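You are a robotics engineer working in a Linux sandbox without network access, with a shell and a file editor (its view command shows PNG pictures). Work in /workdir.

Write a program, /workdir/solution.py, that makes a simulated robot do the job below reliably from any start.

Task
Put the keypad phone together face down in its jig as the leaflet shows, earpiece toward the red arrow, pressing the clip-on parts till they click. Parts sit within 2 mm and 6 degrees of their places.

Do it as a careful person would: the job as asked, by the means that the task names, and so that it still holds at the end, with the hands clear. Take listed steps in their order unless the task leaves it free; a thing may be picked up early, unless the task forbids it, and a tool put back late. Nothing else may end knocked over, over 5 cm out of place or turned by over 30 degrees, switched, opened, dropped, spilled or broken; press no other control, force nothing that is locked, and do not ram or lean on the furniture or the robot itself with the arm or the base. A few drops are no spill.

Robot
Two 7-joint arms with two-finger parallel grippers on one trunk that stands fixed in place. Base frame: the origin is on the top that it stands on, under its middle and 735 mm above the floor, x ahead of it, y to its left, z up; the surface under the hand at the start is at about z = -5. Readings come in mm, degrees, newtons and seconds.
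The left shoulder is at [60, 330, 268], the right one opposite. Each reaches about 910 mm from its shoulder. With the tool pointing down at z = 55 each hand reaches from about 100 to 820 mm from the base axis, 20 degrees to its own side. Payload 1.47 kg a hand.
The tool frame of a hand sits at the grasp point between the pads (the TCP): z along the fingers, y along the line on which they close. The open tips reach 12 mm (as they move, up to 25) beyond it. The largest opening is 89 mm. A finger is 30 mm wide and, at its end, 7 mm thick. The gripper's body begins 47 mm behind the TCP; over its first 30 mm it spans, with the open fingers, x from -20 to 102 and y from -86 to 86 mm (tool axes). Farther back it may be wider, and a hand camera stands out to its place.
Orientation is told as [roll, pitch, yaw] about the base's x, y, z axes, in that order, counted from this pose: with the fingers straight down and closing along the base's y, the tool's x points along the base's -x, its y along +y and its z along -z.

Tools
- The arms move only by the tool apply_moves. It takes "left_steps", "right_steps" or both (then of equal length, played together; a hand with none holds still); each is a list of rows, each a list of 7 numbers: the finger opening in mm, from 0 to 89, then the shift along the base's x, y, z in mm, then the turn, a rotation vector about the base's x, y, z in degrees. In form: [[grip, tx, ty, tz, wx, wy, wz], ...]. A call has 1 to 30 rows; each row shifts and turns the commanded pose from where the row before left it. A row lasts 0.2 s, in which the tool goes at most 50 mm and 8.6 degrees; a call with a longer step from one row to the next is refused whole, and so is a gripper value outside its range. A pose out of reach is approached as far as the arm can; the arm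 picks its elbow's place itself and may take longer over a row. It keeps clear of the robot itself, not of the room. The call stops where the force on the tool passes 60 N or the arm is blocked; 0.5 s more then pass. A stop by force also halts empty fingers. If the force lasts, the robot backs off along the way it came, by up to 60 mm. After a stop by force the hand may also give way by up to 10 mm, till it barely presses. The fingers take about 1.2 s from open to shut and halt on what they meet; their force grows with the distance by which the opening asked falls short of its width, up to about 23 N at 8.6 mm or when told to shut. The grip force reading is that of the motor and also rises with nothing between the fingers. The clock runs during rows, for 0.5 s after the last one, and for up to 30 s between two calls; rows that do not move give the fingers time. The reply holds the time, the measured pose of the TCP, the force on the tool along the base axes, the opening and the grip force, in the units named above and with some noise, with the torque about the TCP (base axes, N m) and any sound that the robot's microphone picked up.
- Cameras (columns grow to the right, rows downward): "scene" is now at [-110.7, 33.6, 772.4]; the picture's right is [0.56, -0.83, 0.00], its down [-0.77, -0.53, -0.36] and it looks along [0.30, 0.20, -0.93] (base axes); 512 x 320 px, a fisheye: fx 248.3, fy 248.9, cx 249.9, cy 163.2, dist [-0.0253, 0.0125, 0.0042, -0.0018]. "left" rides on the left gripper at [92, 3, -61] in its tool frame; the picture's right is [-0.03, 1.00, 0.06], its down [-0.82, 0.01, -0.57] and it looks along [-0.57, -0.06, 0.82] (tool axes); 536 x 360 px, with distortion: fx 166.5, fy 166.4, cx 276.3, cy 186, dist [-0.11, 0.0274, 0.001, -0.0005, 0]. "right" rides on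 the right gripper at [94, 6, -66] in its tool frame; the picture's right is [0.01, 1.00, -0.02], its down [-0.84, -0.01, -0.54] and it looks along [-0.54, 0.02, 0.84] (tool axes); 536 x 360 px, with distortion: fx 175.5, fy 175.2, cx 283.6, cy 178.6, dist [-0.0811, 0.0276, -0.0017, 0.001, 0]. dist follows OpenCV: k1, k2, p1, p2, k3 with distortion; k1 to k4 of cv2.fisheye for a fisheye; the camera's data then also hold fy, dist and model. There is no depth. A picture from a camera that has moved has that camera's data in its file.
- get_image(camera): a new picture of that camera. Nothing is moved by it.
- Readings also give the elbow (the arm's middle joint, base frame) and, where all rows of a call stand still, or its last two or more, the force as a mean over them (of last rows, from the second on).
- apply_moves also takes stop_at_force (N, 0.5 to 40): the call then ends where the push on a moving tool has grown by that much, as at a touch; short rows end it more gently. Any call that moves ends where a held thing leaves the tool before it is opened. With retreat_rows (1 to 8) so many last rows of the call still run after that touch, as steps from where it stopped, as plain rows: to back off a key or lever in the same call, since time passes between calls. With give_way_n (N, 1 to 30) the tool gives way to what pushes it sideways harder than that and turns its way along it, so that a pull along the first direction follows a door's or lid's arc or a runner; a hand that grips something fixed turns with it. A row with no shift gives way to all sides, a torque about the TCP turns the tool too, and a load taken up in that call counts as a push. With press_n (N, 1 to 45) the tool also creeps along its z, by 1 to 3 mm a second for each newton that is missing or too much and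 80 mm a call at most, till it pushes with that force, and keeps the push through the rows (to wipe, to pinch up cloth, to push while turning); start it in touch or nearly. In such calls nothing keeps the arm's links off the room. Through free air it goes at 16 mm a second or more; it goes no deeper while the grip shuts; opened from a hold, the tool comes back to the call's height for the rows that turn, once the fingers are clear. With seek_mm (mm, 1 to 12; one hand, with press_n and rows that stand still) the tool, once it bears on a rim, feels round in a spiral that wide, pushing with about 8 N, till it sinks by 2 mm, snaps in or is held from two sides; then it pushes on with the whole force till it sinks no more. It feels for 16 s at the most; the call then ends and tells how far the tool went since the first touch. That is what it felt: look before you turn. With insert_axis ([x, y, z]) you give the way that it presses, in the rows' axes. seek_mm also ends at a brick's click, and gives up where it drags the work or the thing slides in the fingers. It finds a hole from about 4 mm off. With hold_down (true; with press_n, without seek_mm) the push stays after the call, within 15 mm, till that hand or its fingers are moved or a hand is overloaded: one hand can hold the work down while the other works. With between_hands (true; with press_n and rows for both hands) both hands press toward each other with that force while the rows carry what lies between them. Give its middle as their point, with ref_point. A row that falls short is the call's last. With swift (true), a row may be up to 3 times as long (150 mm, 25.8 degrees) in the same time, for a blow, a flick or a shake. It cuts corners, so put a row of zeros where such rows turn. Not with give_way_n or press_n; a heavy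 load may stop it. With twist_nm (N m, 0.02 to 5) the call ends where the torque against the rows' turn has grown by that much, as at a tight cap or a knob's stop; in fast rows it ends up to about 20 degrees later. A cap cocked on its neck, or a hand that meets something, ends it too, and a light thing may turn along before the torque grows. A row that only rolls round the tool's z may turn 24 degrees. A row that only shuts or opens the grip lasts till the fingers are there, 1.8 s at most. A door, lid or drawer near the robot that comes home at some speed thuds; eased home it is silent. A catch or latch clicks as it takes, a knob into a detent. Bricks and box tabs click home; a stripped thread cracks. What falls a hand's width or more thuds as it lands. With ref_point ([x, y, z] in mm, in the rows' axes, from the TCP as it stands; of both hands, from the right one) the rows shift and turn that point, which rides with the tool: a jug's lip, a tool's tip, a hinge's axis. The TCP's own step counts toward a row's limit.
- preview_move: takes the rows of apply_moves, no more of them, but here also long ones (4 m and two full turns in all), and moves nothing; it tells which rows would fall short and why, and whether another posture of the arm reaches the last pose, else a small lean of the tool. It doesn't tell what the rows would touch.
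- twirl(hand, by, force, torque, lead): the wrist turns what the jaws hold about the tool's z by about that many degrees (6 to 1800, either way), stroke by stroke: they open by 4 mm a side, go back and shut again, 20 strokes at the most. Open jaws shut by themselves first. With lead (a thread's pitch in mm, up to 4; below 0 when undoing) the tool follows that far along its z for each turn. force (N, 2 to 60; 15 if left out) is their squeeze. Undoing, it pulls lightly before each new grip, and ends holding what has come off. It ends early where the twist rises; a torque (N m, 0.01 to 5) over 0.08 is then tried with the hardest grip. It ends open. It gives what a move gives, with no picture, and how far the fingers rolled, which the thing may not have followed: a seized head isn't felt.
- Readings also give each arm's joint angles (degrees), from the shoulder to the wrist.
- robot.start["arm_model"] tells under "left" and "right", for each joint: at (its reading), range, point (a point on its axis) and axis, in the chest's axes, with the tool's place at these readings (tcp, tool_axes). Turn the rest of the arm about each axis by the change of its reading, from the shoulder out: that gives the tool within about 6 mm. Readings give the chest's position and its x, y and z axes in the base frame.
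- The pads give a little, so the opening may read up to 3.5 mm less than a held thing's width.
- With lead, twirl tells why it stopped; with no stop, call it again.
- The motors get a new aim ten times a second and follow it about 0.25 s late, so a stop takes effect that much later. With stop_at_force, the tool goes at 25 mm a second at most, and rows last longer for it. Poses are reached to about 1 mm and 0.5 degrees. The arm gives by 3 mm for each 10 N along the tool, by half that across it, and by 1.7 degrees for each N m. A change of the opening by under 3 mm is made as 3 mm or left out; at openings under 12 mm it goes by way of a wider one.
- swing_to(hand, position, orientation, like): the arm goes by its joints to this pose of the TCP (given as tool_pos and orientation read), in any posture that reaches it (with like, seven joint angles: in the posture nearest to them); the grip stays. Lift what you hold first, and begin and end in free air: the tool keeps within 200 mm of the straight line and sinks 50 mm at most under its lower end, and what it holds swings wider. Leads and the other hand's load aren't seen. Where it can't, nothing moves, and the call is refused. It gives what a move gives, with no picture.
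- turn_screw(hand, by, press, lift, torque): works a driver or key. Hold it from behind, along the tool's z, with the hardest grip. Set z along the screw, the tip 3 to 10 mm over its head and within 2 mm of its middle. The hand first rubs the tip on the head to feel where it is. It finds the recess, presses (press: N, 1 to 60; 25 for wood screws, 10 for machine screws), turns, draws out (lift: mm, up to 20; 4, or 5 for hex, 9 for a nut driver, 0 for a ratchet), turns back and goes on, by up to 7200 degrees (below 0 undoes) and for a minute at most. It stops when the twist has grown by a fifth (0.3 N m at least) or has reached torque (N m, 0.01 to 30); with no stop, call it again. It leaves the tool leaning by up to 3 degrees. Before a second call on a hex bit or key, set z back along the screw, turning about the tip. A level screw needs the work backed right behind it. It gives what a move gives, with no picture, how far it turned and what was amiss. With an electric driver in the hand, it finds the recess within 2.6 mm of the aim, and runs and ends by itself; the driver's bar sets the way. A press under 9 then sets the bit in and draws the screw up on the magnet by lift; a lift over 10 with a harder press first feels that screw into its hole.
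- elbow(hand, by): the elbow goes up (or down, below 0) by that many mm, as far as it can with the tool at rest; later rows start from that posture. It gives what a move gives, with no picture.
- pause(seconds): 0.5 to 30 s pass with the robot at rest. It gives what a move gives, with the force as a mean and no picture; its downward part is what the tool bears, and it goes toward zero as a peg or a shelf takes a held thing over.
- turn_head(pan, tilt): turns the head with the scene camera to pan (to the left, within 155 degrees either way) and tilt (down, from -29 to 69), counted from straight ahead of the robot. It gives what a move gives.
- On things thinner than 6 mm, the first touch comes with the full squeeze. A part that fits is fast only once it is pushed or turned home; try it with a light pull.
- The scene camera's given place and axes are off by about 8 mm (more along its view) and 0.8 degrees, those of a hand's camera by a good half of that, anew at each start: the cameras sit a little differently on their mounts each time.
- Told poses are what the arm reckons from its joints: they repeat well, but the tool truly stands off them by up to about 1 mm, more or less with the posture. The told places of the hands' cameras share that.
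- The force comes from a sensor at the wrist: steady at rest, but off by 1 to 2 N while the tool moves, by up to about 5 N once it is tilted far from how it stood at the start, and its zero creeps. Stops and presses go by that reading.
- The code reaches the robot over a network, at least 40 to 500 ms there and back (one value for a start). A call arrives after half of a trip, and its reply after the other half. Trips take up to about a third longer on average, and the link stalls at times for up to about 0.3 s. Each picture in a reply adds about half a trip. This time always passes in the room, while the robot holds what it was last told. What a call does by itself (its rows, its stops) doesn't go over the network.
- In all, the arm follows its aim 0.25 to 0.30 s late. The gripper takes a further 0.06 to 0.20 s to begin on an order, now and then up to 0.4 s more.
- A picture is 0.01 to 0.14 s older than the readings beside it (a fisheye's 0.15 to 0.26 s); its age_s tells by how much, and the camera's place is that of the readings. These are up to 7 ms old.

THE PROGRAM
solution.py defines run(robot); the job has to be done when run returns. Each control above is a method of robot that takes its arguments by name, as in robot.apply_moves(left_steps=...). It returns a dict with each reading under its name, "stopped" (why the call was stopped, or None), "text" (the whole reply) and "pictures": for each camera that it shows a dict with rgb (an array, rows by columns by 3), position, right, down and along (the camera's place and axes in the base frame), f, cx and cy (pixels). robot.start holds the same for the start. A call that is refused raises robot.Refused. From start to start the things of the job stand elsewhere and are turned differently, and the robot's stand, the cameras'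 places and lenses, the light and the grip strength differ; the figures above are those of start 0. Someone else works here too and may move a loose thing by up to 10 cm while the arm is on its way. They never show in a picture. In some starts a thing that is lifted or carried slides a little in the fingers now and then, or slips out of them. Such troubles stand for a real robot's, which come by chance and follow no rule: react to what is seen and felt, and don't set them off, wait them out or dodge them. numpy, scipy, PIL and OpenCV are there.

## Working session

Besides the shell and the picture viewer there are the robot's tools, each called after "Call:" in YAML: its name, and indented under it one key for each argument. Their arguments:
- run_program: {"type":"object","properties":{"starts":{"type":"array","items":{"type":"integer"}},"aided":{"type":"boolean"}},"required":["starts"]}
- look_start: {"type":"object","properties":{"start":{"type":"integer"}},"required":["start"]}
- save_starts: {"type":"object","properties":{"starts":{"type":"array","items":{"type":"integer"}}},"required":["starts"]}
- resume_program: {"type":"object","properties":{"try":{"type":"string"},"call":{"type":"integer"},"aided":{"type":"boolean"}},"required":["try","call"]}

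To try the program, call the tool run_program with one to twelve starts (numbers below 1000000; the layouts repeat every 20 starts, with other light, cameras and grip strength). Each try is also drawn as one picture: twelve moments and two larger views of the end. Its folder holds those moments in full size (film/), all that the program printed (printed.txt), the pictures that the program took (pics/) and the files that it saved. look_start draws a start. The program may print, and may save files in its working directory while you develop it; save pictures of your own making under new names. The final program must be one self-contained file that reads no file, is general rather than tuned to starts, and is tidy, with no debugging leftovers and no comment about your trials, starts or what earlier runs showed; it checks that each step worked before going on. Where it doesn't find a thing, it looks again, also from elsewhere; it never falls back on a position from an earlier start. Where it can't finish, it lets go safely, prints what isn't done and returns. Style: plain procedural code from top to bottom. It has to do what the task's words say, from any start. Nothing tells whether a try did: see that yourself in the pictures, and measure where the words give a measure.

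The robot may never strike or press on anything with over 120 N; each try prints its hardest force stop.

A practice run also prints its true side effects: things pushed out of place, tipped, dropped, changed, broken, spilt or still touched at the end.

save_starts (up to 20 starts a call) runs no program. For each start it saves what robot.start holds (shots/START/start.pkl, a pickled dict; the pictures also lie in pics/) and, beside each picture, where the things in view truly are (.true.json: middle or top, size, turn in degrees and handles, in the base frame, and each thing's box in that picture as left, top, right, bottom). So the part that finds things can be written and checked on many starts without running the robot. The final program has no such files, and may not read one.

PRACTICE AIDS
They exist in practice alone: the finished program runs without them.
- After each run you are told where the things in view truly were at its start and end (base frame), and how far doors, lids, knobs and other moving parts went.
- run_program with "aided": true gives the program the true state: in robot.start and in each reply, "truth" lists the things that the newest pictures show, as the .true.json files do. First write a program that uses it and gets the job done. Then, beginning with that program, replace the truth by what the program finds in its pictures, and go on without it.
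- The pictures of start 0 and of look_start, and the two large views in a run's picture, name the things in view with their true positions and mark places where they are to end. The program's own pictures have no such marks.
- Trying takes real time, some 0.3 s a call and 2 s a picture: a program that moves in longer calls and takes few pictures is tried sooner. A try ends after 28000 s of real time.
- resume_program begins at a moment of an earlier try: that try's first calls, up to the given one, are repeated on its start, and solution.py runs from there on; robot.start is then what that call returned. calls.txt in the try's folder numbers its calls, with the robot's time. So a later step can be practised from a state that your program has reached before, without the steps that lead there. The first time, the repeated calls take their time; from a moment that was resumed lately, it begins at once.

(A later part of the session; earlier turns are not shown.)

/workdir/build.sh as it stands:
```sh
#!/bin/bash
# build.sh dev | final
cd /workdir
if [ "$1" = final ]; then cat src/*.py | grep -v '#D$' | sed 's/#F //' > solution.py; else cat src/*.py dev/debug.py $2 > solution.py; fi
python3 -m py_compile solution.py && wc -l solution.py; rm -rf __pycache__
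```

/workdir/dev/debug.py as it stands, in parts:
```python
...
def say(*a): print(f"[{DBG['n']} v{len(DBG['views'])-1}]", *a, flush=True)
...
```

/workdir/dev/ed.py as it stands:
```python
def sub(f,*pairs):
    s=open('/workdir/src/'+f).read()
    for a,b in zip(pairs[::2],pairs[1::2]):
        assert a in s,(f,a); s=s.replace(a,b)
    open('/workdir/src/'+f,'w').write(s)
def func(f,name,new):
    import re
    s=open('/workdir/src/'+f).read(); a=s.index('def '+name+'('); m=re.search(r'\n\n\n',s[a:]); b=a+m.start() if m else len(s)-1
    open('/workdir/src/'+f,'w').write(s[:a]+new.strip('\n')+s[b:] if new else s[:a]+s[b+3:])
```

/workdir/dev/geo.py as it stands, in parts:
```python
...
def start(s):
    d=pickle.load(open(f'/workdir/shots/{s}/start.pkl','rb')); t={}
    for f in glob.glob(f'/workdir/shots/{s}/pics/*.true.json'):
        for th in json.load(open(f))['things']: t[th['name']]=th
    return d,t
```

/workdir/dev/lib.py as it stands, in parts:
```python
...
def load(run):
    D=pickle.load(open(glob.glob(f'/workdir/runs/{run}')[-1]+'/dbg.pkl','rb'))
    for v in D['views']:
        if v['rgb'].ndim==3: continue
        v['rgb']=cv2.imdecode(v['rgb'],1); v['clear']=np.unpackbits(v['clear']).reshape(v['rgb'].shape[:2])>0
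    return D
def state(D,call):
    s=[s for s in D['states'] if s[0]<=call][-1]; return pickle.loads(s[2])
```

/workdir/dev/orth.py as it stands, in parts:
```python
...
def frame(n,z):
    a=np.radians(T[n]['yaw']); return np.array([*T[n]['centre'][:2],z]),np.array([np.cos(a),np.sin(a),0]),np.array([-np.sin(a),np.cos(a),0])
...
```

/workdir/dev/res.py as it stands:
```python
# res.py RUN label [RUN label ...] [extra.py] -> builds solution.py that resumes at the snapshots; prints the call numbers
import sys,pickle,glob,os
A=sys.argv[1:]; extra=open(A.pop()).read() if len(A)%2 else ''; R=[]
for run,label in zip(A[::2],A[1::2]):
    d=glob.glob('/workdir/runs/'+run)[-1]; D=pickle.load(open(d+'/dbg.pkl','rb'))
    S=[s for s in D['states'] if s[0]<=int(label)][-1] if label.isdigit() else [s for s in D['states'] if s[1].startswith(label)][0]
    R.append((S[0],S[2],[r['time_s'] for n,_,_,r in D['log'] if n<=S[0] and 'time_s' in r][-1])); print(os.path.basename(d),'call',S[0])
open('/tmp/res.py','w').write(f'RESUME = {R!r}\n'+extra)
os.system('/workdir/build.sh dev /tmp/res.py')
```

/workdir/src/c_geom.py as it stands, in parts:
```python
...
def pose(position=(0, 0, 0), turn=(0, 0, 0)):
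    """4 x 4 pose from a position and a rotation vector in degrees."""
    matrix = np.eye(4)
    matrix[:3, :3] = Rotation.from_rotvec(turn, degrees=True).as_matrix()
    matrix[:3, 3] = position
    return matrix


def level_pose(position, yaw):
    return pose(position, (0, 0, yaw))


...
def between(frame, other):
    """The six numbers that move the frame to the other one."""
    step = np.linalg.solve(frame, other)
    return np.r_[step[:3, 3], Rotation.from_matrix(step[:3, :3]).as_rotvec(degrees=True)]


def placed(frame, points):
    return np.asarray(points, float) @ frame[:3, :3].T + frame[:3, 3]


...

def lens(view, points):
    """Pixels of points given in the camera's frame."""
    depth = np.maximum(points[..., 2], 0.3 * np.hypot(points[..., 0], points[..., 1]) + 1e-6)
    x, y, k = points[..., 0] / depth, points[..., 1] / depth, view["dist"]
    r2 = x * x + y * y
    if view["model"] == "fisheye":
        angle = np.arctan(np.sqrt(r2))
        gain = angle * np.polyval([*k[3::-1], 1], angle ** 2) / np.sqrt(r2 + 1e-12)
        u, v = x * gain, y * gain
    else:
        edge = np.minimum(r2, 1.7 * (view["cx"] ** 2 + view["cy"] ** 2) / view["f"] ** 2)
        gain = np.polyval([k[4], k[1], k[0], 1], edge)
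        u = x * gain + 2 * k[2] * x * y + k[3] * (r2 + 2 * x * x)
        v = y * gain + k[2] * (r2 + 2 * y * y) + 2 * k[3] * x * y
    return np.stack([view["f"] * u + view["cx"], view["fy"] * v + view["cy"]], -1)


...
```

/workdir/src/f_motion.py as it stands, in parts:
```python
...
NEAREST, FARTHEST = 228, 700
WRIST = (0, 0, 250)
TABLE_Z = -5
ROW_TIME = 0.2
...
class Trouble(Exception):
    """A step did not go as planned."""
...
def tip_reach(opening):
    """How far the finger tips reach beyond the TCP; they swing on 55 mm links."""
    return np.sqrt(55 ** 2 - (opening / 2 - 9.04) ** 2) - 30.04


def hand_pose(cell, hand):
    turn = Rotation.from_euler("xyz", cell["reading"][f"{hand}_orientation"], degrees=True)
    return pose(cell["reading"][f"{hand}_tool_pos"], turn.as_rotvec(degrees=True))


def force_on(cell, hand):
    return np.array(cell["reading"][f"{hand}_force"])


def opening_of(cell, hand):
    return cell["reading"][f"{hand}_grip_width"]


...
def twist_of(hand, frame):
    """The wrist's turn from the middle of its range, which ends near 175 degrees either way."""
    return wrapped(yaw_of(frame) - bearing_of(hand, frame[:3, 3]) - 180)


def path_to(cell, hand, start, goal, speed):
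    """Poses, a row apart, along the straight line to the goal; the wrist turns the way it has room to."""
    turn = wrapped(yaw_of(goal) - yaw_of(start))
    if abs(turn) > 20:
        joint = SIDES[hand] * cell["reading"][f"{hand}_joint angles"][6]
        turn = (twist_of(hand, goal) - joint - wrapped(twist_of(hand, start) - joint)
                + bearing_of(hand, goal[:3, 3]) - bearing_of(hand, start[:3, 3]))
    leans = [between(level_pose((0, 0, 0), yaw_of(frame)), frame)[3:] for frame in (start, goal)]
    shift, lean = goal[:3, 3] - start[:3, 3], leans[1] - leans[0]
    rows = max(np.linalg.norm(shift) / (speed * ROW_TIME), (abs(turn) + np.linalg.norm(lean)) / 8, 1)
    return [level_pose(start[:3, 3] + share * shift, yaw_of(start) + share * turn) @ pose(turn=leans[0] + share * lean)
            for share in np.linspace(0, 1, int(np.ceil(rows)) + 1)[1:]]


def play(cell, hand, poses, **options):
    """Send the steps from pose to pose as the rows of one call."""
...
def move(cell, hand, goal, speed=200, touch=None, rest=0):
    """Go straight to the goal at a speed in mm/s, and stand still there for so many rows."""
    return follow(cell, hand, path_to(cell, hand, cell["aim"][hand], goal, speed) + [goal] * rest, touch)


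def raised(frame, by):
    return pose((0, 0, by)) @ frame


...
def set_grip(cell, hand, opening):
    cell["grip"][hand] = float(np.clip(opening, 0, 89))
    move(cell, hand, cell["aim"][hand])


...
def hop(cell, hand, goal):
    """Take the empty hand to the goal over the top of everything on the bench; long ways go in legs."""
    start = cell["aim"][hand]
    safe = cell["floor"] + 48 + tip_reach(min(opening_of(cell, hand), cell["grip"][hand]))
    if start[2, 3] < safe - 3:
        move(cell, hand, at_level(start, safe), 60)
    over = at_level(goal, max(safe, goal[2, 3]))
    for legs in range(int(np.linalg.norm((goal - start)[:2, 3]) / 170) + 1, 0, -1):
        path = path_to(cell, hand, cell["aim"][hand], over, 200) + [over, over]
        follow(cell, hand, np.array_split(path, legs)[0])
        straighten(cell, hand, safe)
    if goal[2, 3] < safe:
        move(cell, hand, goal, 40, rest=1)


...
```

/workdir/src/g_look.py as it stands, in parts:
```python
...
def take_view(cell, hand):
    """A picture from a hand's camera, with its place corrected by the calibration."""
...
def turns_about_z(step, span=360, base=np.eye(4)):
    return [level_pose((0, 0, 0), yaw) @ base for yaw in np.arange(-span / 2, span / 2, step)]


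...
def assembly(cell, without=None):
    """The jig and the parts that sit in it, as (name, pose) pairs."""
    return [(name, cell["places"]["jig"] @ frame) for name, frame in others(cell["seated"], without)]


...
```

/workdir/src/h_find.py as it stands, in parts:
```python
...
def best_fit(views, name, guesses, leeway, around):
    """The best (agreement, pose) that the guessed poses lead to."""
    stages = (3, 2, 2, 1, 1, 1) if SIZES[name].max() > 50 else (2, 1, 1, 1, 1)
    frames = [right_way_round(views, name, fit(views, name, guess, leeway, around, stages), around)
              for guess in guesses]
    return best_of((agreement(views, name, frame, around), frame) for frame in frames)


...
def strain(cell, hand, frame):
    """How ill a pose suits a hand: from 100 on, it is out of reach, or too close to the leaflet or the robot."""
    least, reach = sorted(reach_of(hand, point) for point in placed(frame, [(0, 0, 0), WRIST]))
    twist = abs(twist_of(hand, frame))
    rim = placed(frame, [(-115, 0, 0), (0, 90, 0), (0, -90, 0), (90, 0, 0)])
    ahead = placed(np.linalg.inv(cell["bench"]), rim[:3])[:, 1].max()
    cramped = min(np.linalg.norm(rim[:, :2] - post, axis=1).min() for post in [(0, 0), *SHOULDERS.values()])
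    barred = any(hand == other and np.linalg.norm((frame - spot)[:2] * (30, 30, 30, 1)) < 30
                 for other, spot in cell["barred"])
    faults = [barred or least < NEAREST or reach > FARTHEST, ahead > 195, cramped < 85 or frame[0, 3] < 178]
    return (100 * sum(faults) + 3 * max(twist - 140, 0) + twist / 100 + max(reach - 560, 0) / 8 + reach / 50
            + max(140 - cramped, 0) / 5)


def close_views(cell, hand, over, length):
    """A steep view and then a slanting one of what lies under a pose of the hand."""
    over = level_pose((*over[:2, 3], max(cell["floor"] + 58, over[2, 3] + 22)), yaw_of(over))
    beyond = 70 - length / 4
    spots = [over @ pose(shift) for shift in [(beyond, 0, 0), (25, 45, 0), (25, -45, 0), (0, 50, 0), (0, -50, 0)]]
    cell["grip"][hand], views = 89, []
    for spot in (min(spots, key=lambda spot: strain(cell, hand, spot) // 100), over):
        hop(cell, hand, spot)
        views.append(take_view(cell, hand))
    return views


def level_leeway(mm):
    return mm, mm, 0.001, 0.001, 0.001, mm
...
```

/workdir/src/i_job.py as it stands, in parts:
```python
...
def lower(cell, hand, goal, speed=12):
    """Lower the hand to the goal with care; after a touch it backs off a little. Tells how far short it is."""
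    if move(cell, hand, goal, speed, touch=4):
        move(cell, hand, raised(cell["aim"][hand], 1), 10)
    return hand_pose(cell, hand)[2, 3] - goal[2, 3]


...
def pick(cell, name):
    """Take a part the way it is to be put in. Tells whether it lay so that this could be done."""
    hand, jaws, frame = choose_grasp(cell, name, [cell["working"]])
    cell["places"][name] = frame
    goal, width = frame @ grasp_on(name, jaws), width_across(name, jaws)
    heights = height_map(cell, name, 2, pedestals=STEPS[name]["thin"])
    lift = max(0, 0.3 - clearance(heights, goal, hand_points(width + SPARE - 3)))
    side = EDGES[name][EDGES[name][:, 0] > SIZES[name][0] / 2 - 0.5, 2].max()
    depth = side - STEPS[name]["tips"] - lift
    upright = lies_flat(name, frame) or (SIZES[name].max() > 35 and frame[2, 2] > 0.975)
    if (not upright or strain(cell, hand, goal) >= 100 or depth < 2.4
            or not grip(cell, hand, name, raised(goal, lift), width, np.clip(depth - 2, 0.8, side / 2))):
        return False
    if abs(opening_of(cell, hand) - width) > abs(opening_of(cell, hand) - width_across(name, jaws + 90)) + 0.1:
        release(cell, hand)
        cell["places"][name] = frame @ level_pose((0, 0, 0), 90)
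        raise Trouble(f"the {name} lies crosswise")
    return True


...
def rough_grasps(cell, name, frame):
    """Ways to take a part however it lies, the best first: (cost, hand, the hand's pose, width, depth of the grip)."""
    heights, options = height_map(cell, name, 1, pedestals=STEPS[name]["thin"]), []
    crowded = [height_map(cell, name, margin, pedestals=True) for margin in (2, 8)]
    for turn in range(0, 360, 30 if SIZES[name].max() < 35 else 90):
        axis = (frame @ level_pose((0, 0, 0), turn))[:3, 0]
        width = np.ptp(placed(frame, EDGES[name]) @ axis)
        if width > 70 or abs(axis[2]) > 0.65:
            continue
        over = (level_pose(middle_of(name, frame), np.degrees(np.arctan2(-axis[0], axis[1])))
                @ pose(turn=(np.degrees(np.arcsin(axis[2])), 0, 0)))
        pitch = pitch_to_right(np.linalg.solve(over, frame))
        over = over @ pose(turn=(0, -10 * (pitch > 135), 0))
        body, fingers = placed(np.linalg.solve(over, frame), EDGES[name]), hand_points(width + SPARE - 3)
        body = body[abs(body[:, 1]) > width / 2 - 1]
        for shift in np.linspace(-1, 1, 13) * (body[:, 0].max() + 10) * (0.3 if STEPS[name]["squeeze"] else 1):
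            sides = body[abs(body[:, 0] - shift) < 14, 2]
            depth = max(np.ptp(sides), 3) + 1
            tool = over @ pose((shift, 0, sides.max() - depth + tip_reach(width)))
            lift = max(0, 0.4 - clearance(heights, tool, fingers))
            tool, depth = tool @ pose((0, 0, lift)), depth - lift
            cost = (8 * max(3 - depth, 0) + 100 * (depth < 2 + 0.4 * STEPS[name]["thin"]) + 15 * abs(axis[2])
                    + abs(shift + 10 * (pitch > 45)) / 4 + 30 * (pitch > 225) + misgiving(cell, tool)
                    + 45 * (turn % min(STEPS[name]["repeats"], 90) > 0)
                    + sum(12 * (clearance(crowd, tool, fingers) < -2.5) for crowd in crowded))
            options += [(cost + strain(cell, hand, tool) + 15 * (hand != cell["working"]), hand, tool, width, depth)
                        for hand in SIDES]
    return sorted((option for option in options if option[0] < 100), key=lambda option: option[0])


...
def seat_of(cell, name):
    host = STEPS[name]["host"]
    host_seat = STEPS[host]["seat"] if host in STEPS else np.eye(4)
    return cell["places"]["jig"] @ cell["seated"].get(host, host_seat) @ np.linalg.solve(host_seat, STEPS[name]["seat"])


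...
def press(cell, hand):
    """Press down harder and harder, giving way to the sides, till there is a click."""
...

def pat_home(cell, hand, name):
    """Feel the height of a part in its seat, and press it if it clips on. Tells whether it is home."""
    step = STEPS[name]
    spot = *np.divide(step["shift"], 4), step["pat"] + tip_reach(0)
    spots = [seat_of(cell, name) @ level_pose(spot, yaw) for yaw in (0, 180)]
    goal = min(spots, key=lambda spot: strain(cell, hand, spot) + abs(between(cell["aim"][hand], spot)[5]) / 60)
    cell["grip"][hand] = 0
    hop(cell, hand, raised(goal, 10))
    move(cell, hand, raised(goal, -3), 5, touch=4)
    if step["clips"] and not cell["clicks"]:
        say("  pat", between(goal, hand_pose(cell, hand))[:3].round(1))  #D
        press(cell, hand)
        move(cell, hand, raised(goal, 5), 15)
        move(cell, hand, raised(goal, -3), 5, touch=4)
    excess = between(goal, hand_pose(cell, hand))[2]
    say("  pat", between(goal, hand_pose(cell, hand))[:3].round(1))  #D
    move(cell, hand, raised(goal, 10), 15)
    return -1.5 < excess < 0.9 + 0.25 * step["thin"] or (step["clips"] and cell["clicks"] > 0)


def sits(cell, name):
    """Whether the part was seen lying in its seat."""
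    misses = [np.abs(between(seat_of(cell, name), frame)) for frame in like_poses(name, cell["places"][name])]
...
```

View /workdir/runs/059_start514/f.png

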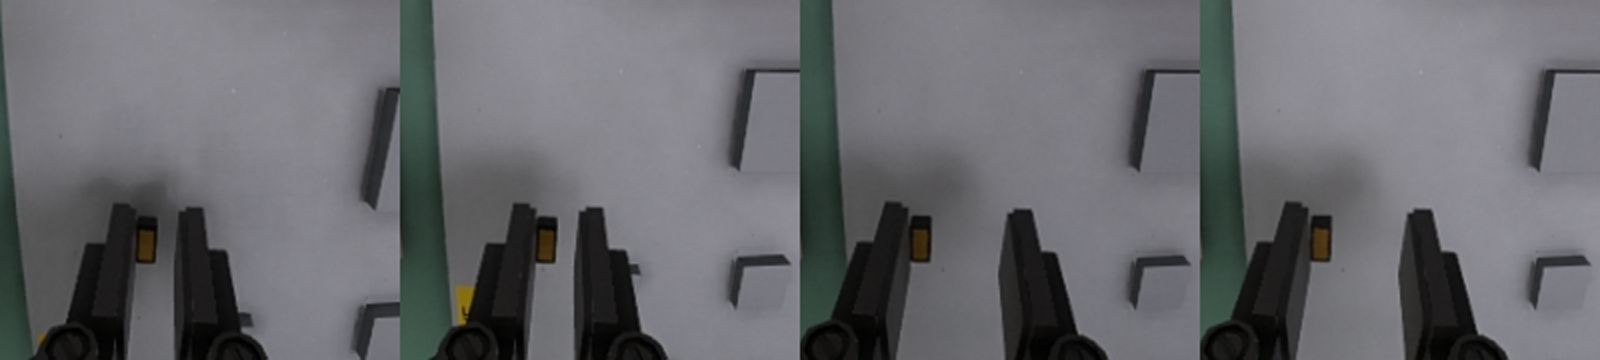

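```bash
cd /workdir && cat > solution.py <<'E'
import cv2, numpy as np
def run(robot):
    P=[]
    def shot(): P.append(robot.get_image(camera="left")["pictures"]["left"]["rgb"][120:300,190:370])
    def go(g,z,n,**k):
        r=robot.apply_moves(left_steps=[[g,0,0,z/n,0,0,0]]*n,**k); print(r["left_tool_pos"],r["left_grip_width"],r["stopped"] and r["stopped"][:60]); return r
    shot()
    go(12.8,-20,12,stop_at_force=3); go(12.8,17,4); shot()
    for k in range(6):
        go(12.8,-20,12,stop_at_force=3); go(12.8,3,2); go(0,0,1); go(0,5,3); go(0,-4.2,3); go(12.8,0,1); go(12.8,13,3); shot()
    cv2.imwrite("f.png",np.hstack(P)[...,::-1])
E
```

```text
(no output)
```

Call:
resume_program:
  try: "058_start514"
  call: 549

```text
start 514: the program ran to its end; ended at 866 s after 52 calls; force stops 1, the hardest at 60 N; side effects: the hand isn't clear of kp earpiece; picture: runs/060_start514/film.png
truly, at the start (base frame, mm): front shell middle [252.0, 137.0, 18.0], turned 104.0 degrees; display middle [198.0, 229.0, 16.0], turned -91.0 degrees; keypad middle [273.0, 230.0, 16.0], turned -85.0 degrees; round menu key middle [198.0, 300.0, 16.0], turned -90.0 degrees; green call key middle [253.0, 301.0, 16.0], turned -90.0 degrees; red call key middle [308.0, 301.0, 16.0], turned -90.0 degrees; earpiece middle [337.0, 231.0, 15.0], turned 101.0 degrees; green circuit board middle [239.0, -92.0, 14.0], turned 101.0 degrees; camera middle [364.0, -77.0, 15.0], turned -80.0 degrees; ringer speaker middle [370.0, -149.0, 15.0], turned -82.0 degrees; rear frame middle [256.0, -173.0, 18.0], turned 94.0 degrees; small battery middle [369.0, -237.0, 15.0], turned 161.0 degrees; orange back cover middle [241.0, -263.0, 16.0], turned 90.0 degrees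; keypad phone leaflet middle [554.0, 27.0, 126.0], turned -90.0 degrees; phone jig middle [279.0, 26.0, 13.0], turned -90.0 degrees; keypad phone parts board middle [284.0, 26.0, 7.0], turned -90.0 degrees
truly, at the end (base frame, mm): front shell middle [280.0, 26.0, 26.0], turned -90.0 degrees; display middle [308.0, 26.0, 24.0], turned -90.0 degrees; keypad middle [246.0, 26.0, 24.0], turned -90.0 degrees; round menu key middle [276.0, 26.0, 24.0], turned 58.0 degrees; green call key middle [276.0, 9.0, 24.0], turned -90.0 degrees; red call key middle [276.0, 43.0, 24.0], turned -90.0 degrees; earpiece middle [353.0, 172.0, 7.0], turned 173.0 degrees; green circuit board middle [239.0, -92.0, 14.0], turned 101.0 degrees; camera middle [364.0, -77.0, 15.0], turned -80.0 degrees; ringer speaker middle [370.0, -149.0, 15.0], turned -82.0 degrees; rear frame middle [256.0, -173.0, 18.0], turned 94.0 degrees; small battery middle [369.0, -237.0, 15.0], turned 161.0 degrees; orange back cover middle [241.0, -263.0, 16.0], turned 90.0 degrees; phone jig middle [279.0, 25.0, 13.0], turned -90.0 degrees; keypad phone parts board middle [284.0, 26.0, 7.0], turned -90.0 degrees; keypad phone leaflet middle [554.0, 27.0, 126.0], turned -90.0 degrees
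[377.9, 177.2, 30.9] 12.8 stopped in row 12 (left hand): the force on the tool changed
[377.7, 177.4, 48.0] 12.8 None
[378.0, 177.1, 31.2] 12.8 stopped in row 12 (left hand): the force on the tool changed
[377.9, 177.3, 33.8] 12.8 None
[377.9, 177.2, 33.7] 6.8 None
[378.0, 177.2, 39.2] 6.8 None
[378.3, 177.1, 35.5] 6.8 None
[378.3, 177.2, 35.5] 12.8 None
[377.8, 177.1, 47.7] 12.8 None
[378.3, 177.1, 31.2] 12.8 stopped in row 12 (left hand): the force on the tool changed
[378.0, 177.2, 33.8] 12.8 None
[378.1, 177.1, 33.8] 7.3 None
[377.9, 177.0, 39.5] 6.8 None
[378.5, 176.8, 34.8] 6.8 None
[378.5, 176.9, 34.8] 12.8 None
[378.1, 177.2, 48.4] 12.8 None
[378.4, 177.5, 31.0] 12.8 stopped in row 12 (left hand): the force on the tool changed
[378.2, 177.5, 33.8] 12.8 None
[378.4, 177.4, 33.9] 6.8 None
[378.2, 177.3, 39.0] 6.8 None
[378.2, 177.2, 34.9] 6.8 None
[378.3, 177.2, 34.9] 12.8 None
[378.0, 177.1, 47.8] 12.8 None
[378.4, 177.4, 31.1] 12.8 stopped in row 12 (left hand): the force on the tool changed
[378.2, 177.5, 33.5] 12.8 None
[378.2, 177.4, 33.5] 6.8 None
[377.9, 177.1, 39.2] 6.8 None
[378.2, 177.2, 34.9] 6.8 None
[378.1, 177.2, 34.9] 12.8 None
[377.7, 176.9, 47.5] 12.8 None
[378.5, 177.1, 31.2] 12.8 stopped in row 12 (left hand): the force on the tool changed
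[378.1, 177.3, 34.0] 12.8 None
[378.4, 177.1, 34.1] 0.0 stopped in row 1 (left hand): the force on the tool passed i
[378.1, 177.2, 39.0] 0.0 None
[378.4, 177.1, 35.2] 0.0 None
[378.4, 177.2, 35.2] 12.8 None
[378.3, 177.6, 48.4] 12.8 None
[378.6, 177.4, 31.1] 12.8 stopped in row 12 (left hand): the force on the tool changed
[378.5, 177.5, 34.3] 12.8 None
[378.7, 177.4, 34.4] 0.0 None
[378.8, 177.3, 39.2] 0.0 None
[378.6, 177.5, 35.0] 0.0 None
[378.6, 177.5, 35.0] 12.8 None
[378.4, 177.2, 47.5] 12.8 None
```

View /workdir/runs/060_start514/f.png

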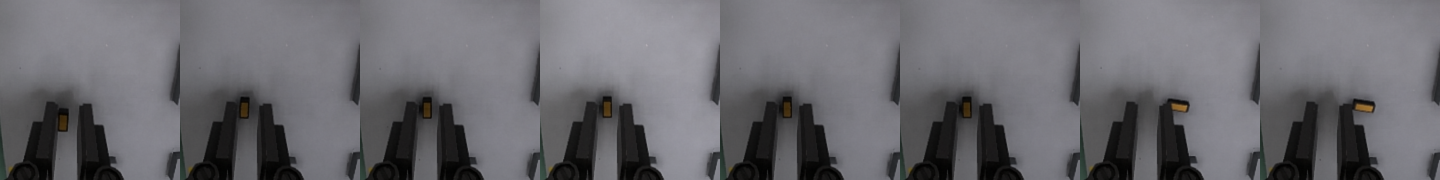

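```bash
cd /workdir && python3 - <<'E'
exec(open('/workdir/dev/ed.py').read())
func('i_job.py','release','''def clings(cell, hand, name, held, gap):
    """Whether a part that has been let go shows on one of the pads, which have moved aside by the gap."""
    guesses = [hand_pose(cell, hand) @ pose((0, side * gap, 0)) @ held for side in (-1, 1)]
    score, _ = best_fit([take_view(cell, hand)], name, guesses, [0.2] * 6, assembly(cell))
    say("  clings", round(score, 2)) if score > 0.5 else 0  #D
    return score > SURE


def release(cell, hand, slack=6):
    """Let go of the load, note where it is, and draw the fingers back. What clings to them is wiped off there."""
    name, held = cell["load"]
    cell["places"][name], cell["load"] = hand_pose(cell, hand) @ held, None
    set_grip(cell, hand, opening_of(cell, hand) + slack)
    under, over = (raised(cell["aim"][hand], by) for by in (-5, SIZES[name][2] + 8))
    move(cell, hand, over, 25)
    if is_small(name) and clings(cell, hand, name, held, slack / 2):
        lower(cell, hand, under, 8)
        move(cell, hand, over, 25)
''')
sub('f_motion.py','''def path_to(''','''def overshoot(cell, frame):
    """How far the gripper's body or its camera would stand beyond the room that there is in front of the leaflet."""
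    return placed(np.linalg.solve(cell["bench"], frame), RIM[:3])[:, 1].max() - 195 if "bench" in cell else 0


def path_to(''',
'''WRIST = (0, 0, 250)
''','''WRIST, RIM = (0, 0, 250), [(-115, 0, 0), (0, 90, 0), (0, -90, 0), (90, 0, 0)]
''',
'''    if start[2, 3] < safe - 3:
''','''    if goal[2, 3] < safe + 20 and overshoot(cell, goal) > 30:
        raise Trouble("the leaflet is in the way")
    if start[2, 3] < safe - 3:
''')
sub('h_find.py','''    twist = abs(twist_of(hand, frame))
    rim = placed(frame, [(-115, 0, 0), (0, 90, 0), (0, -90, 0), (90, 0, 0)])
    ahead = placed(np.linalg.inv(cell["bench"]), rim[:3])[:, 1].max()
''','''    twist, rim = abs(twist_of(hand, frame)), placed(frame, RIM)
''','''    faults = [barred or least < NEAREST or reach > FARTHEST, ahead > 195, cramped < 85 or frame[0, 3] < 178]
''','''    faults = [barred or least < NEAREST or reach > FARTHEST, overshoot(cell, frame) > 0,
              cramped < 85 or frame[0, 3] < 178]
''','''        hop(cell, hand, spot)
        views.append(take_view(cell, hand))
    return views


def level_leeway''','''        hop(cell, hand, pose(-max(overshoot(cell, spot) - 20, 0) * cell["bench"][:3, 1]) @ spot)
        views.append(take_view(cell, hand))
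    return views


def level_leeway''')
sub('c_geom.py','''def lens(''','''def is_small(name):
    return SIZES[name].max() < 35


def lens(''')
import re
for f in ['h_find.py','i_job.py']:
    s=open('src/'+f).read(); print(s.count('SIZES[name].max() < 35'),s.count('SIZES[name].max() > 35'))
    open('src/'+f,'w').write(s.replace('SIZES[name].max() < 35','is_small(name)').replace('SIZES[name].max() > 35','not is_small(name)'))
E
cat > /tmp/t3.py <<'E'
exec(open('/workdir/dev/lib.py').read())
for f in sorted(glob.glob('/workdir/runs/04[4-9]*/dbg.pkl')+glob.glob('/workdir/runs/050*/dbg.pkl')):
    D=pickle.load(open(f,'rb')); c=state(D,1e9); O=[]
    for n,nm,kw,r in D['log']:
        if nm=='apply_moves':
            h='left' if 'left_steps' in kw else 'right'; F=hand_pose({'reading':r},h)
            if F[2,3]<c['floor']+95: O.append((round(overshoot(c,F)),n))
    print(f.split('/')[-2],sorted(O)[-3:])
E
python3 /tmp/t3.py; python3 - <<'E'
import glob,json,numpy as np
for s in range(20):
    T={}
    for f in glob.glob(f'/workdir/shots/{s}/pics/*.true.json'):
        d=json.load(open(f)); d=d if isinstance(d,list) else d.get('things',d)
        for t in d: T[t['name']]=t
    j,l=T['phone jig'],T['keypad phone leaflet']; a=np.radians(j['yaw']+90)
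    print(s,round(np.subtract(l['centre'],j['centre'])[:2]@[np.cos(a),np.sin(a)]),end='; ')
E
```

```text
2 0
2 1
044_start103 [(-15, 426), (-15, 427), (-15, 428)]
044_start108 [(-3, 631), (-3, 634), (-2, 633)]
044_start110 [(-1, 554), (-1, 555), (-1, 556)]
044_start112 [(-4, 573), (-3, 525), (-3, 526)]
044_start115 [(0, 559), (0, 560), (0, 562)]
044_start119 [(-3, 609), (-3, 610), (-3, 611)]
045_start200 [(-7, 526), (-7, 527), (-7, 529)]
045_start201 [(-22, 603), (-22, 604), (-22, 605)]
045_start204 [(-5, 535), (-5, 541), (-5, 542)]
045_start206 [(-93, 155), (-89, 30), (-88, 74)]
045_start211 [(-5, 196), (-5, 197), (-5, 199)]
045_start217 [(0, 644), (0, 645), (0, 646)]
046_start211 [(-52, 532), (-52, 534), (-51, 527)]
047_start302 [(-3, 551), (-3, 553), (-2, 550)]
047_start305 [(0, 739), (0, 742), (0, 743)]
047_start307 [(-3, 640), (-3, 641), (-3, 642)]
047_start309 [(-1, 657), (0, 649), (0, 651)]
047_start313 [(0, 569), (0, 636), (0, 637)]
047_start314 [(-21, 660), (-21, 661), (-21, 662)]
047_start316 [(-7, 525), (-7, 526), (-7, 528)]
047_start318 [(-27, 371), (-27, 372), (-27, 374)]
048_start318 [(0, 660), (0, 661), (0, 662)]
049_start402 [(-5, 528), (-5, 531), (-4, 529)]
049_start406 [(-5, 419), (-5, 420), (-4, 416)]
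049_start407 [(-2, 599), (-2, 600), (-2, 601)]
049_start411 [(-11, 490), (-11, 491), (-11, 493)]
049_start416 [(-4, 780), (-4, 781), (-4, 784)]
049_start418 [(-1, 671), (-1, 673), (-1, 674)]
050_start500 [(-6, 591), (-6, 593), (-5, 590)]
050_start501 [(0, 646), (1, 644), (12, 772)]
050_start503 [(-14, 429), (-14, 430), (-14, 432)]
050_start504 [(-6, 551), (-6, 554), (-5, 552)]
050_start505 [(-10, 672), (-10, 673), (-10, 674)]
050_start509 [(0, 584), (1, 575), (1, 576)]
050_start513 [(1, 858), (2, 845), (2, 846)]
050_start514 [(-1, 708), (-1, 709), (-1, 711)]
0 274; 1 269; 2 277; 3 274; 4 274; 5 270; 6 277; 7 273; 8 270; 9 267; 10 265; 11 273; 12 278; 13 273; 14 275; 15 273; 16 273; 17 275; 18 274; 19 282; 
```

```bash
cd /workdir && cat > /tmp/x2.py <<'E'
DBG["last"]="earpiece"
_p=persist
def persist(cell,label,attempts,*a):
    if not DBG.get("once"):
        DBG["once"]=1
        hand="left"; here=hand_pose(cell,hand)
        cell["load"]=("earpiece",np.linalg.solve(raised(here,-13.5),cell["places"]["earpiece"]))
        move(cell,hand,raised(here,-13.5),10)
        cell["reading"]=dict(cell["reading"],left_grip_width=6.8)
        release(cell,hand)
    return _p(cell,label,min(attempts,6),*a)
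E
python3 dev/res.py 058_start514 549 /tmp/x2.py
```

```text
1876 solution.py
058_start514 call 549
```

Call:
resume_program:
  try: "058_start514"
  call: 549

```text
start 514: the program ran to its end; ended at 1065 s after 160 calls; force stops 0; side effects: none; picture: runs/061_start514/film.png
truly, at the start (base frame, mm): front shell middle [252.0, 137.0, 18.0], turned 104.0 degrees; display middle [198.0, 229.0, 16.0], turned -91.0 degrees; keypad middle [273.0, 230.0, 16.0], turned -85.0 degrees; round menu key middle [198.0, 300.0, 16.0], turned -90.0 degrees; green call key middle [253.0, 301.0, 16.0], turned -90.0 degrees; red call key middle [308.0, 301.0, 16.0], turned -90.0 degrees; earpiece middle [337.0, 231.0, 15.0], turned 101.0 degrees; green circuit board middle [239.0, -92.0, 14.0], turned 101.0 degrees; camera middle [364.0, -77.0, 15.0], turned -80.0 degrees; ringer speaker middle [370.0, -149.0, 15.0], turned -82.0 degrees; rear frame middle [256.0, -173.0, 18.0], turned 94.0 degrees; small battery middle [369.0, -237.0, 15.0], turned 161.0 degrees; orange back cover middle [241.0, -263.0, 16.0], turned 90.0 degrees; keypad phone leaflet middle [554.0, 27.0, 126.0], turned -90.0 degrees; phone jig middle [279.0, 26.0, 13.0], turned -90.0 degrees; keypad phone parts board middle [284.0, 26.0, 7.0], turned -90.0 degrees
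truly, at the end (base frame, mm): front shell middle [280.0, 26.0, 26.0], turned -90.0 degrees; display middle [308.0, 26.0, 24.0], turned -90.0 degrees; keypad middle [246.0, 26.0, 24.0], turned -90.0 degrees; round menu key middle [276.0, 26.0, 24.0], turned 58.0 degrees; green call key middle [276.0, 9.0, 24.0], turned -90.0 degrees; red call key middle [276.0, 44.0, 24.0], turned -90.0 degrees; earpiece middle [335.0, 27.0, 26.0], turned -91.0 degrees; green circuit board middle [239.0, -92.0, 14.0], turned 101.0 degrees; camera middle [364.0, -77.0, 15.0], turned -80.0 degrees; ringer speaker middle [370.0, -149.0, 15.0], turned -82.0 degrees; rear frame middle [256.0, -173.0, 18.0], turned 94.0 degrees; small battery middle [369.0, -237.0, 15.0], turned 161.0 degrees; orange back cover middle [241.0, -263.0, 16.0], turned 90.0 degrees
                                                                                                                                                                                                                                                                                                                                                                                                                                                                                                                                                                                                                                                                                                                                                                                                                                                                                                                                                                                                                                                                                                                                                                                                                                                                                                                                                                                                                                                                                                                                                                                                         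                                                                                                                                                                                                                                                                                                                                                                                                                                                                                                                                                                                                                                                                                                                                                                                                                                                                                                                                                                  real 379 cpu 33 views 25
```

```bash
cd /workdir && cut -c1-150 runs/061_start514/printed.txt | head -40
```

```text
[553 v0]   clings 0.78
[556 v0] == earpiece
[567 v2] check right jig 0.90 [-0.  -0.3 -0.7 -0.1]
[574 v4] locate earpiece right 0.91 [379.6 176.8   7.8 -89.    4.8] foot 1.5  
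[582 v4] grip right 16.1 [-0.4  0.6  0.5] 1.0
[588 v5]   sight jig 0.78 [-0.2 -0.1  0.3  0. ] held [-0.  -0.3 -0.1  0.1 -0.   0. ] [0.91 0.93]  
[590 v5]   dab [0. 0.] [0.6 0.1 3.1 0.2] 3.0
[592 v5]   dab [0. 0.] [ 0.3  0.2  3.1 -0.3] 3.0
[601 v8] locate earpiece right 0.74 [333.7  26.6  26.2 -90.4   5.8] foot 19.56  jig 0.84 [ 0.1 -0.2  0.1  0.2]
[601 v8]   sits? [-0.11 -0.44  0.56  0.    0.   -0.29]
[605 v8]   pat [0.  0.1 1.8]
[606 v8] push earpiece right [20. -0.] cost 149
[619 v10] check right jig 0.89 [ 0.2  0.3 -0.3 -0.2]
[623 v12] locate earpiece right 0.79 [334.   26.9  26.3 -89.6   1.5] foot 19.79  jig 0.84 [-0.2 -0.1  0.1  0.2]
[623 v12]   sits? [-0.29 -0.36  1.58  0.    0.   -0.45]
[627 v12]   pat [-0.6 -0.1  2.4]
[628 v12] push earpiece right [ 14. -14.] cost 105
[640 v14] check right jig 0.89 [ 0.2 -0.1 -0.  -0.2]
[644 v16] locate earpiece right 0.76 [333.8  27.3  26.5 -90.4   2.3] foot 19.8  jig 0.83 [-0.4 -0.1  0.2  0.3]
[644 v16]   sits? [-0.44 -0.31  1.6   0.    0.   -1.05]
[648 v16]   pat [-0.7  0.3  2.5]
[649 v16] push earpiece right [20. -0.] cost 137
[662 v18] check right jig 0.88 [ 0.3  0.2 -0.2 -0.3]
[666 v20] locate earpiece right 0.77 [334.3  27.2  26.  -90.6   1.9] foot 19.47  jig 0.84 [-0.2 -0.3  0.   0.2]
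[666 v20]   seat round menu key 0.68 gap 56
[666 v20]   seat green call key 0.7 gap 57
[666 v20]   seat red call key 0.69 gap 57
[666 v20]   sits? [-0.53  0.17  0.47 -0.    0.   -0.54]
[670 v20]   pat [0.5 0.7 2.4]
[671 v20] push earpiece right [6. 6.] cost 198
[684 v22] check right jig 0.89 [ 0.3  0.4 -0.2 -0.2]
[688 v24] locate earpiece right 0.73 [334.2  27.   26.4 -91.    7. ] foot 19.74  jig 0.85 [-0.3 -0.4  0.3  0. ]
[688 v24]   seat round menu key 0.69 gap 56
[688 v24]   seat green call key 0.68 gap 57
[688 v24]   sits? [-0.64 -0.25  1.54 -0.    0.   -0.3 ]
[692 v24]   pat [-0.8  0.1  2.5]
[693 v24] push earpiece right [ 14. -14.] cost 160
Giving up (earpiece: no success in 6 attempts).
Not put in: earpiece, circuit board, ringer speaker, camera, rear frame, battery, back cover
[701 v24] == parking
```

```bash
cd /workdir && python3 - <<'E'
exec(open('/workdir/dev/ed.py').read())
sub('i_job.py','''def pat_home(''','''def rub(cell, hand):
    """Move a part that rests on the rim of its seat round and round under the finger tips, so that it drops in."""
    start = cell["aim"][hand]
    path = [pose(turn[:3, 0] * radius) @ start for radius in (1.2, 1.9) for turn in turns_about_z(36)]
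    play(cell, hand, [start] * 5 + path + [start] * 2, press_n=2)
    say("    rub", between(start, hand_pose(cell, hand))[:3].round(1), force_on(cell, hand), cell["reading"]["stopped"] or "")  #D


def pat_home(''')
func('i_job.py','pat_home','''def pat_home(cell, hand, name):
    """Feel the height of a part at its seat; press it if it clips on, else rub it in. Tells whether it is home."""
    step = STEPS[name]
    spot, limit = (*np.divide(step["shift"], 4), step["pat"] + tip_reach(0)), 0.9 + 0.25 * step["thin"]
    spots = [seat_of(cell, name) @ level_pose(spot, yaw) for yaw in (0, 180)]
    goal = min(spots, key=lambda spot: strain(cell, hand, spot) + abs(between(cell["aim"][hand], spot)[5]) / 60)

    def feel():
        move(cell, hand, raised(goal, -3), 5, touch=4)
        say("  pat", between(goal, hand_pose(cell, hand))[:3].round(1))  #D
        return between(goal, hand_pose(cell, hand))[2]

    cell["grip"][hand] = 0
    hop(cell, hand, raised(goal, 10))
    excess = feel()
    if not cell["clicks"] if step["clips"] else is_small(name) and limit <= excess < 3.5:
        (press if step["clips"] else rub)(cell, hand)
        move(cell, hand, raised(goal, 5), 15)
        excess = feel()
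    move(cell, hand, raised(goal, 10), 15)
    return -1.5 < excess < limit or (step["clips"] and cell["clicks"] > 0)
''')
E
cat > /tmp/x.py <<'E'
DBG["last"]="earpiece"
_p=persist
def persist(cell,label,attempts,*a): return _p(cell,label,min(attempts,4),*a)
E
python3 dev/res.py 061_start514 601 /tmp/x.py; for r in runs/04[4-9]* runs/050*; do awk '/== /{p=$0} / pat /{gsub(/[\[\]]/," "); if ($NF>0.9 && p !~ /ringer|camera|rear|battery|cover/) print FILENAME, p, $NF}' $r/printed.txt; done
```

```text
1879 solution.py
061_start514 call 595
runs/044_start110/printed.txt [90 v21] == front shell 2.1
runs/044_start115/printed.txt [87 v21] == front shell 2.
runs/045_start200/printed.txt [82 v21] == front shell 1.
runs/047_start318/printed.txt [365 v61] == earpiece 1.1
runs/049_start418/printed.txt [295 v51] == keypad 1.7
runs/050_start514/printed.txt [503 v78] == circuit board 1.
```

```bash
cd /workdir && python3 - <<'E'
exec(open('/workdir/dev/ed.py').read())
func('i_job.py','pat_home','''def pat_home(cell, hand, name):
    """Feel the height of a part at its seat, and press it if it clips on. Tells whether it is home."""
    step = STEPS[name]
    spot, limit = (*np.divide(step["shift"], 4), step["pat"] + tip_reach(0)), 0.9 + 0.25 * step["thin"]
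    spots = [seat_of(cell, name) @ level_pose(spot, yaw) for yaw in (0, 180)]
    goal = min(spots, key=lambda spot: strain(cell, hand, spot) + abs(between(cell["aim"][hand], spot)[5]) / 60)
    cell["grip"][hand] = 0
    hop(cell, hand, raised(goal, 10))
    move(cell, hand, raised(goal, -3), 5, touch=4)
    if step["clips"] and not cell["clicks"]:
        say("  pat", between(goal, hand_pose(cell, hand))[:3].round(1))  #D
        press(cell, hand)
        move(cell, hand, raised(goal, 5), 15)
        move(cell, hand, raised(goal, -3), 5, touch=4)
    excess = between(goal, hand_pose(cell, hand))[2]
    say("  pat", between(goal, hand_pose(cell, hand))[:3].round(1))  #D
    if is_small(name) and not step["clips"] and limit <= excess < 3.5:
        rub(cell, hand)
    move(cell, hand, raised(goal, 10), 15)
    return -1.5 < excess < limit or (step["clips"] and cell["clicks"] > 0)
''')
E
python3 dev/res.py 061_start514 601 /tmp/x.py
```

```text
1878 solution.py
061_start514 call 595
```

Call:
resume_program:
  try: "061_start514"
  call: 595

```text
start 514: the program ran to its end; ended at 946 s after 47 calls; force stops 0; side effects: none; picture: runs/062_start514/film.png
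truly, at the start (base frame, mm): front shell middle [252.0, 137.0, 18.0], turned 104.0 degrees; display middle [198.0, 229.0, 16.0], turned -91.0 degrees; keypad middle [273.0, 230.0, 16.0], turned -85.0 degrees; round menu key middle [198.0, 300.0, 16.0], turned -90.0 degrees; green call key middle [253.0, 301.0, 16.0], turned -90.0 degrees; red call key middle [308.0, 301.0, 16.0], turned -90.0 degrees; earpiece middle [337.0, 231.0, 15.0], turned 101.0 degrees; green circuit board middle [239.0, -92.0, 14.0], turned 101.0 degrees; camera middle [364.0, -77.0, 15.0], turned -80.0 degrees; ringer speaker middle [370.0, -149.0, 15.0], turned -82.0 degrees; rear frame middle [256.0, -173.0, 18.0], turned 94.0 degrees; small battery middle [369.0, -237.0, 15.0], turned 161.0 degrees; orange back cover middle [241.0, -263.0, 16.0], turned 90.0 degrees; keypad phone leaflet middle [554.0, 27.0, 126.0], turned -90.0 degrees; phone jig middle [279.0, 26.0, 13.0], turned -90.0 degrees; keypad phone parts board middle [284.0, 26.0, 7.0], turned -90.0 degrees
truly, at the end (base frame, mm): front shell middle [280.0, 26.0, 26.0], turned -90.0 degrees; display middle [308.0, 26.0, 24.0], turned -90.0 degrees; keypad middle [246.0, 26.0, 24.0], turned -90.0 degrees; round menu key middle [276.0, 26.0, 24.0], turned 58.0 degrees; green call key middle [276.0, 8.0, 24.0], turned -90.0 degrees; red call key middle [276.0, 43.0, 24.0], turned -90.0 degrees; earpiece middle [334.0, 26.0, 25.0], turned -90.0 degrees; green circuit board middle [239.0, -92.0, 14.0], turned 101.0 degrees; camera middle [364.0, -77.0, 15.0], turned -80.0 degrees; ringer speaker middle [370.0, -149.0, 15.0], turned -82.0 degrees; rear frame middle [256.0, -173.0, 18.0], turned 94.0 degrees; small battery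 middle [369.0, -237.0, 15.0], turned 161.0 degrees; orange back cover middle [241.0, -263.0, 16.0], turned 90.0 degrees
                                                                                                                                                                                                                                                                                                                                                                                                                                                                                                                                                                                                                                                                                                                                                                                                                                                                                                                                                                                                                                                                                                                                                                                                                                                                                                                                                                                                                                                                                                                                                                                                                                                                                                                                                                                                                                                                                                                                                                                                                                                                                                                                                                                                                                                                                                                                                                       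                                                                                                                                                                                                     real 153 cpu 10 views 8
```

```bash
cd /workdir && cut -c1-150 runs/062_start514/printed.txt | head -40
```

```text
[595 v-1] == earpiece
[601 v1] locate earpiece right 0.75 [333.2  26.5  27.  -90.7   6.6] foot 20.54  jig 0.85 [ 0.  -0.  -0.1 -0. ]
[601 v1]   sits? [-0.21 -1.47  2.34  0.    0.   -0.22]
[605 v1]   pat [-0.6  0.5  2.2]
[606 v1]     rub [-0.6 -0.8 -1.9] [-0.8  0.7  2.5] 
[607 v1] push earpiece right [20. -0.] cost 42
[620 v3] check right jig 0.89 [0.4 0.1 0.1 0. ]
[624 v5]   near 0.11 [368.1  27.7  23.8 -88.5   3.8]
[624 v5] locate earpiece right 0.91 [332.9  25.7  25.6 -89.9   8.3] foot 19.03  jig 0.85 [-0.2 -0.1 -0.  -0.1]
[628 v7] locate earpiece right 0.89 [333.3  26.1  25.2 -91.1   3.6] foot 18.65  jig 0.85 [-0.2  0.  -0.   0.4]
[628 v7]   sits? [ 0.36 -0.8  -0.   -0.    0.   -0.42]
[632 v7]   pat [-1.   0.6  0.2]
Not put in: circuit board, ringer speaker, camera, rear frame, battery, back cover
[633 v7] == parking
                                                                                                                                                      
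```

```bash
cd /workdir && python3 - <<'E'
exec(open('/workdir/dev/ed.py').read())
sub('i_job.py','''        move(cell, hand, raised(goal, -3), 5, touch=4)
    excess = between(goal, hand_pose(cell, hand))[2]
''','''        move(cell, hand, raised(goal, -3), 5, touch=4)
    elif is_small(name) and not step["clips"] and limit <= between(goal, hand_pose(cell, hand))[2] < 3.5:
        rub(cell, hand)
    excess = between(goal, hand_pose(cell, hand))[2]
''','''    if is_small(name) and not step["clips"] and limit <= excess < 3.5:
        rub(cell, hand)
''','','''"""Feel the height of a part at its seat, and press it if it clips on. Tells whether it is home."""''','''"""Feel the height of a part at its seat, and press or rub it in where needed. Tells whether it is home."""''')
E
./build.sh dev; df -h /workdir | tail -1
```

```text
1874 solution.py
/dev/vda        252G  9.0G   73G  12% /
```

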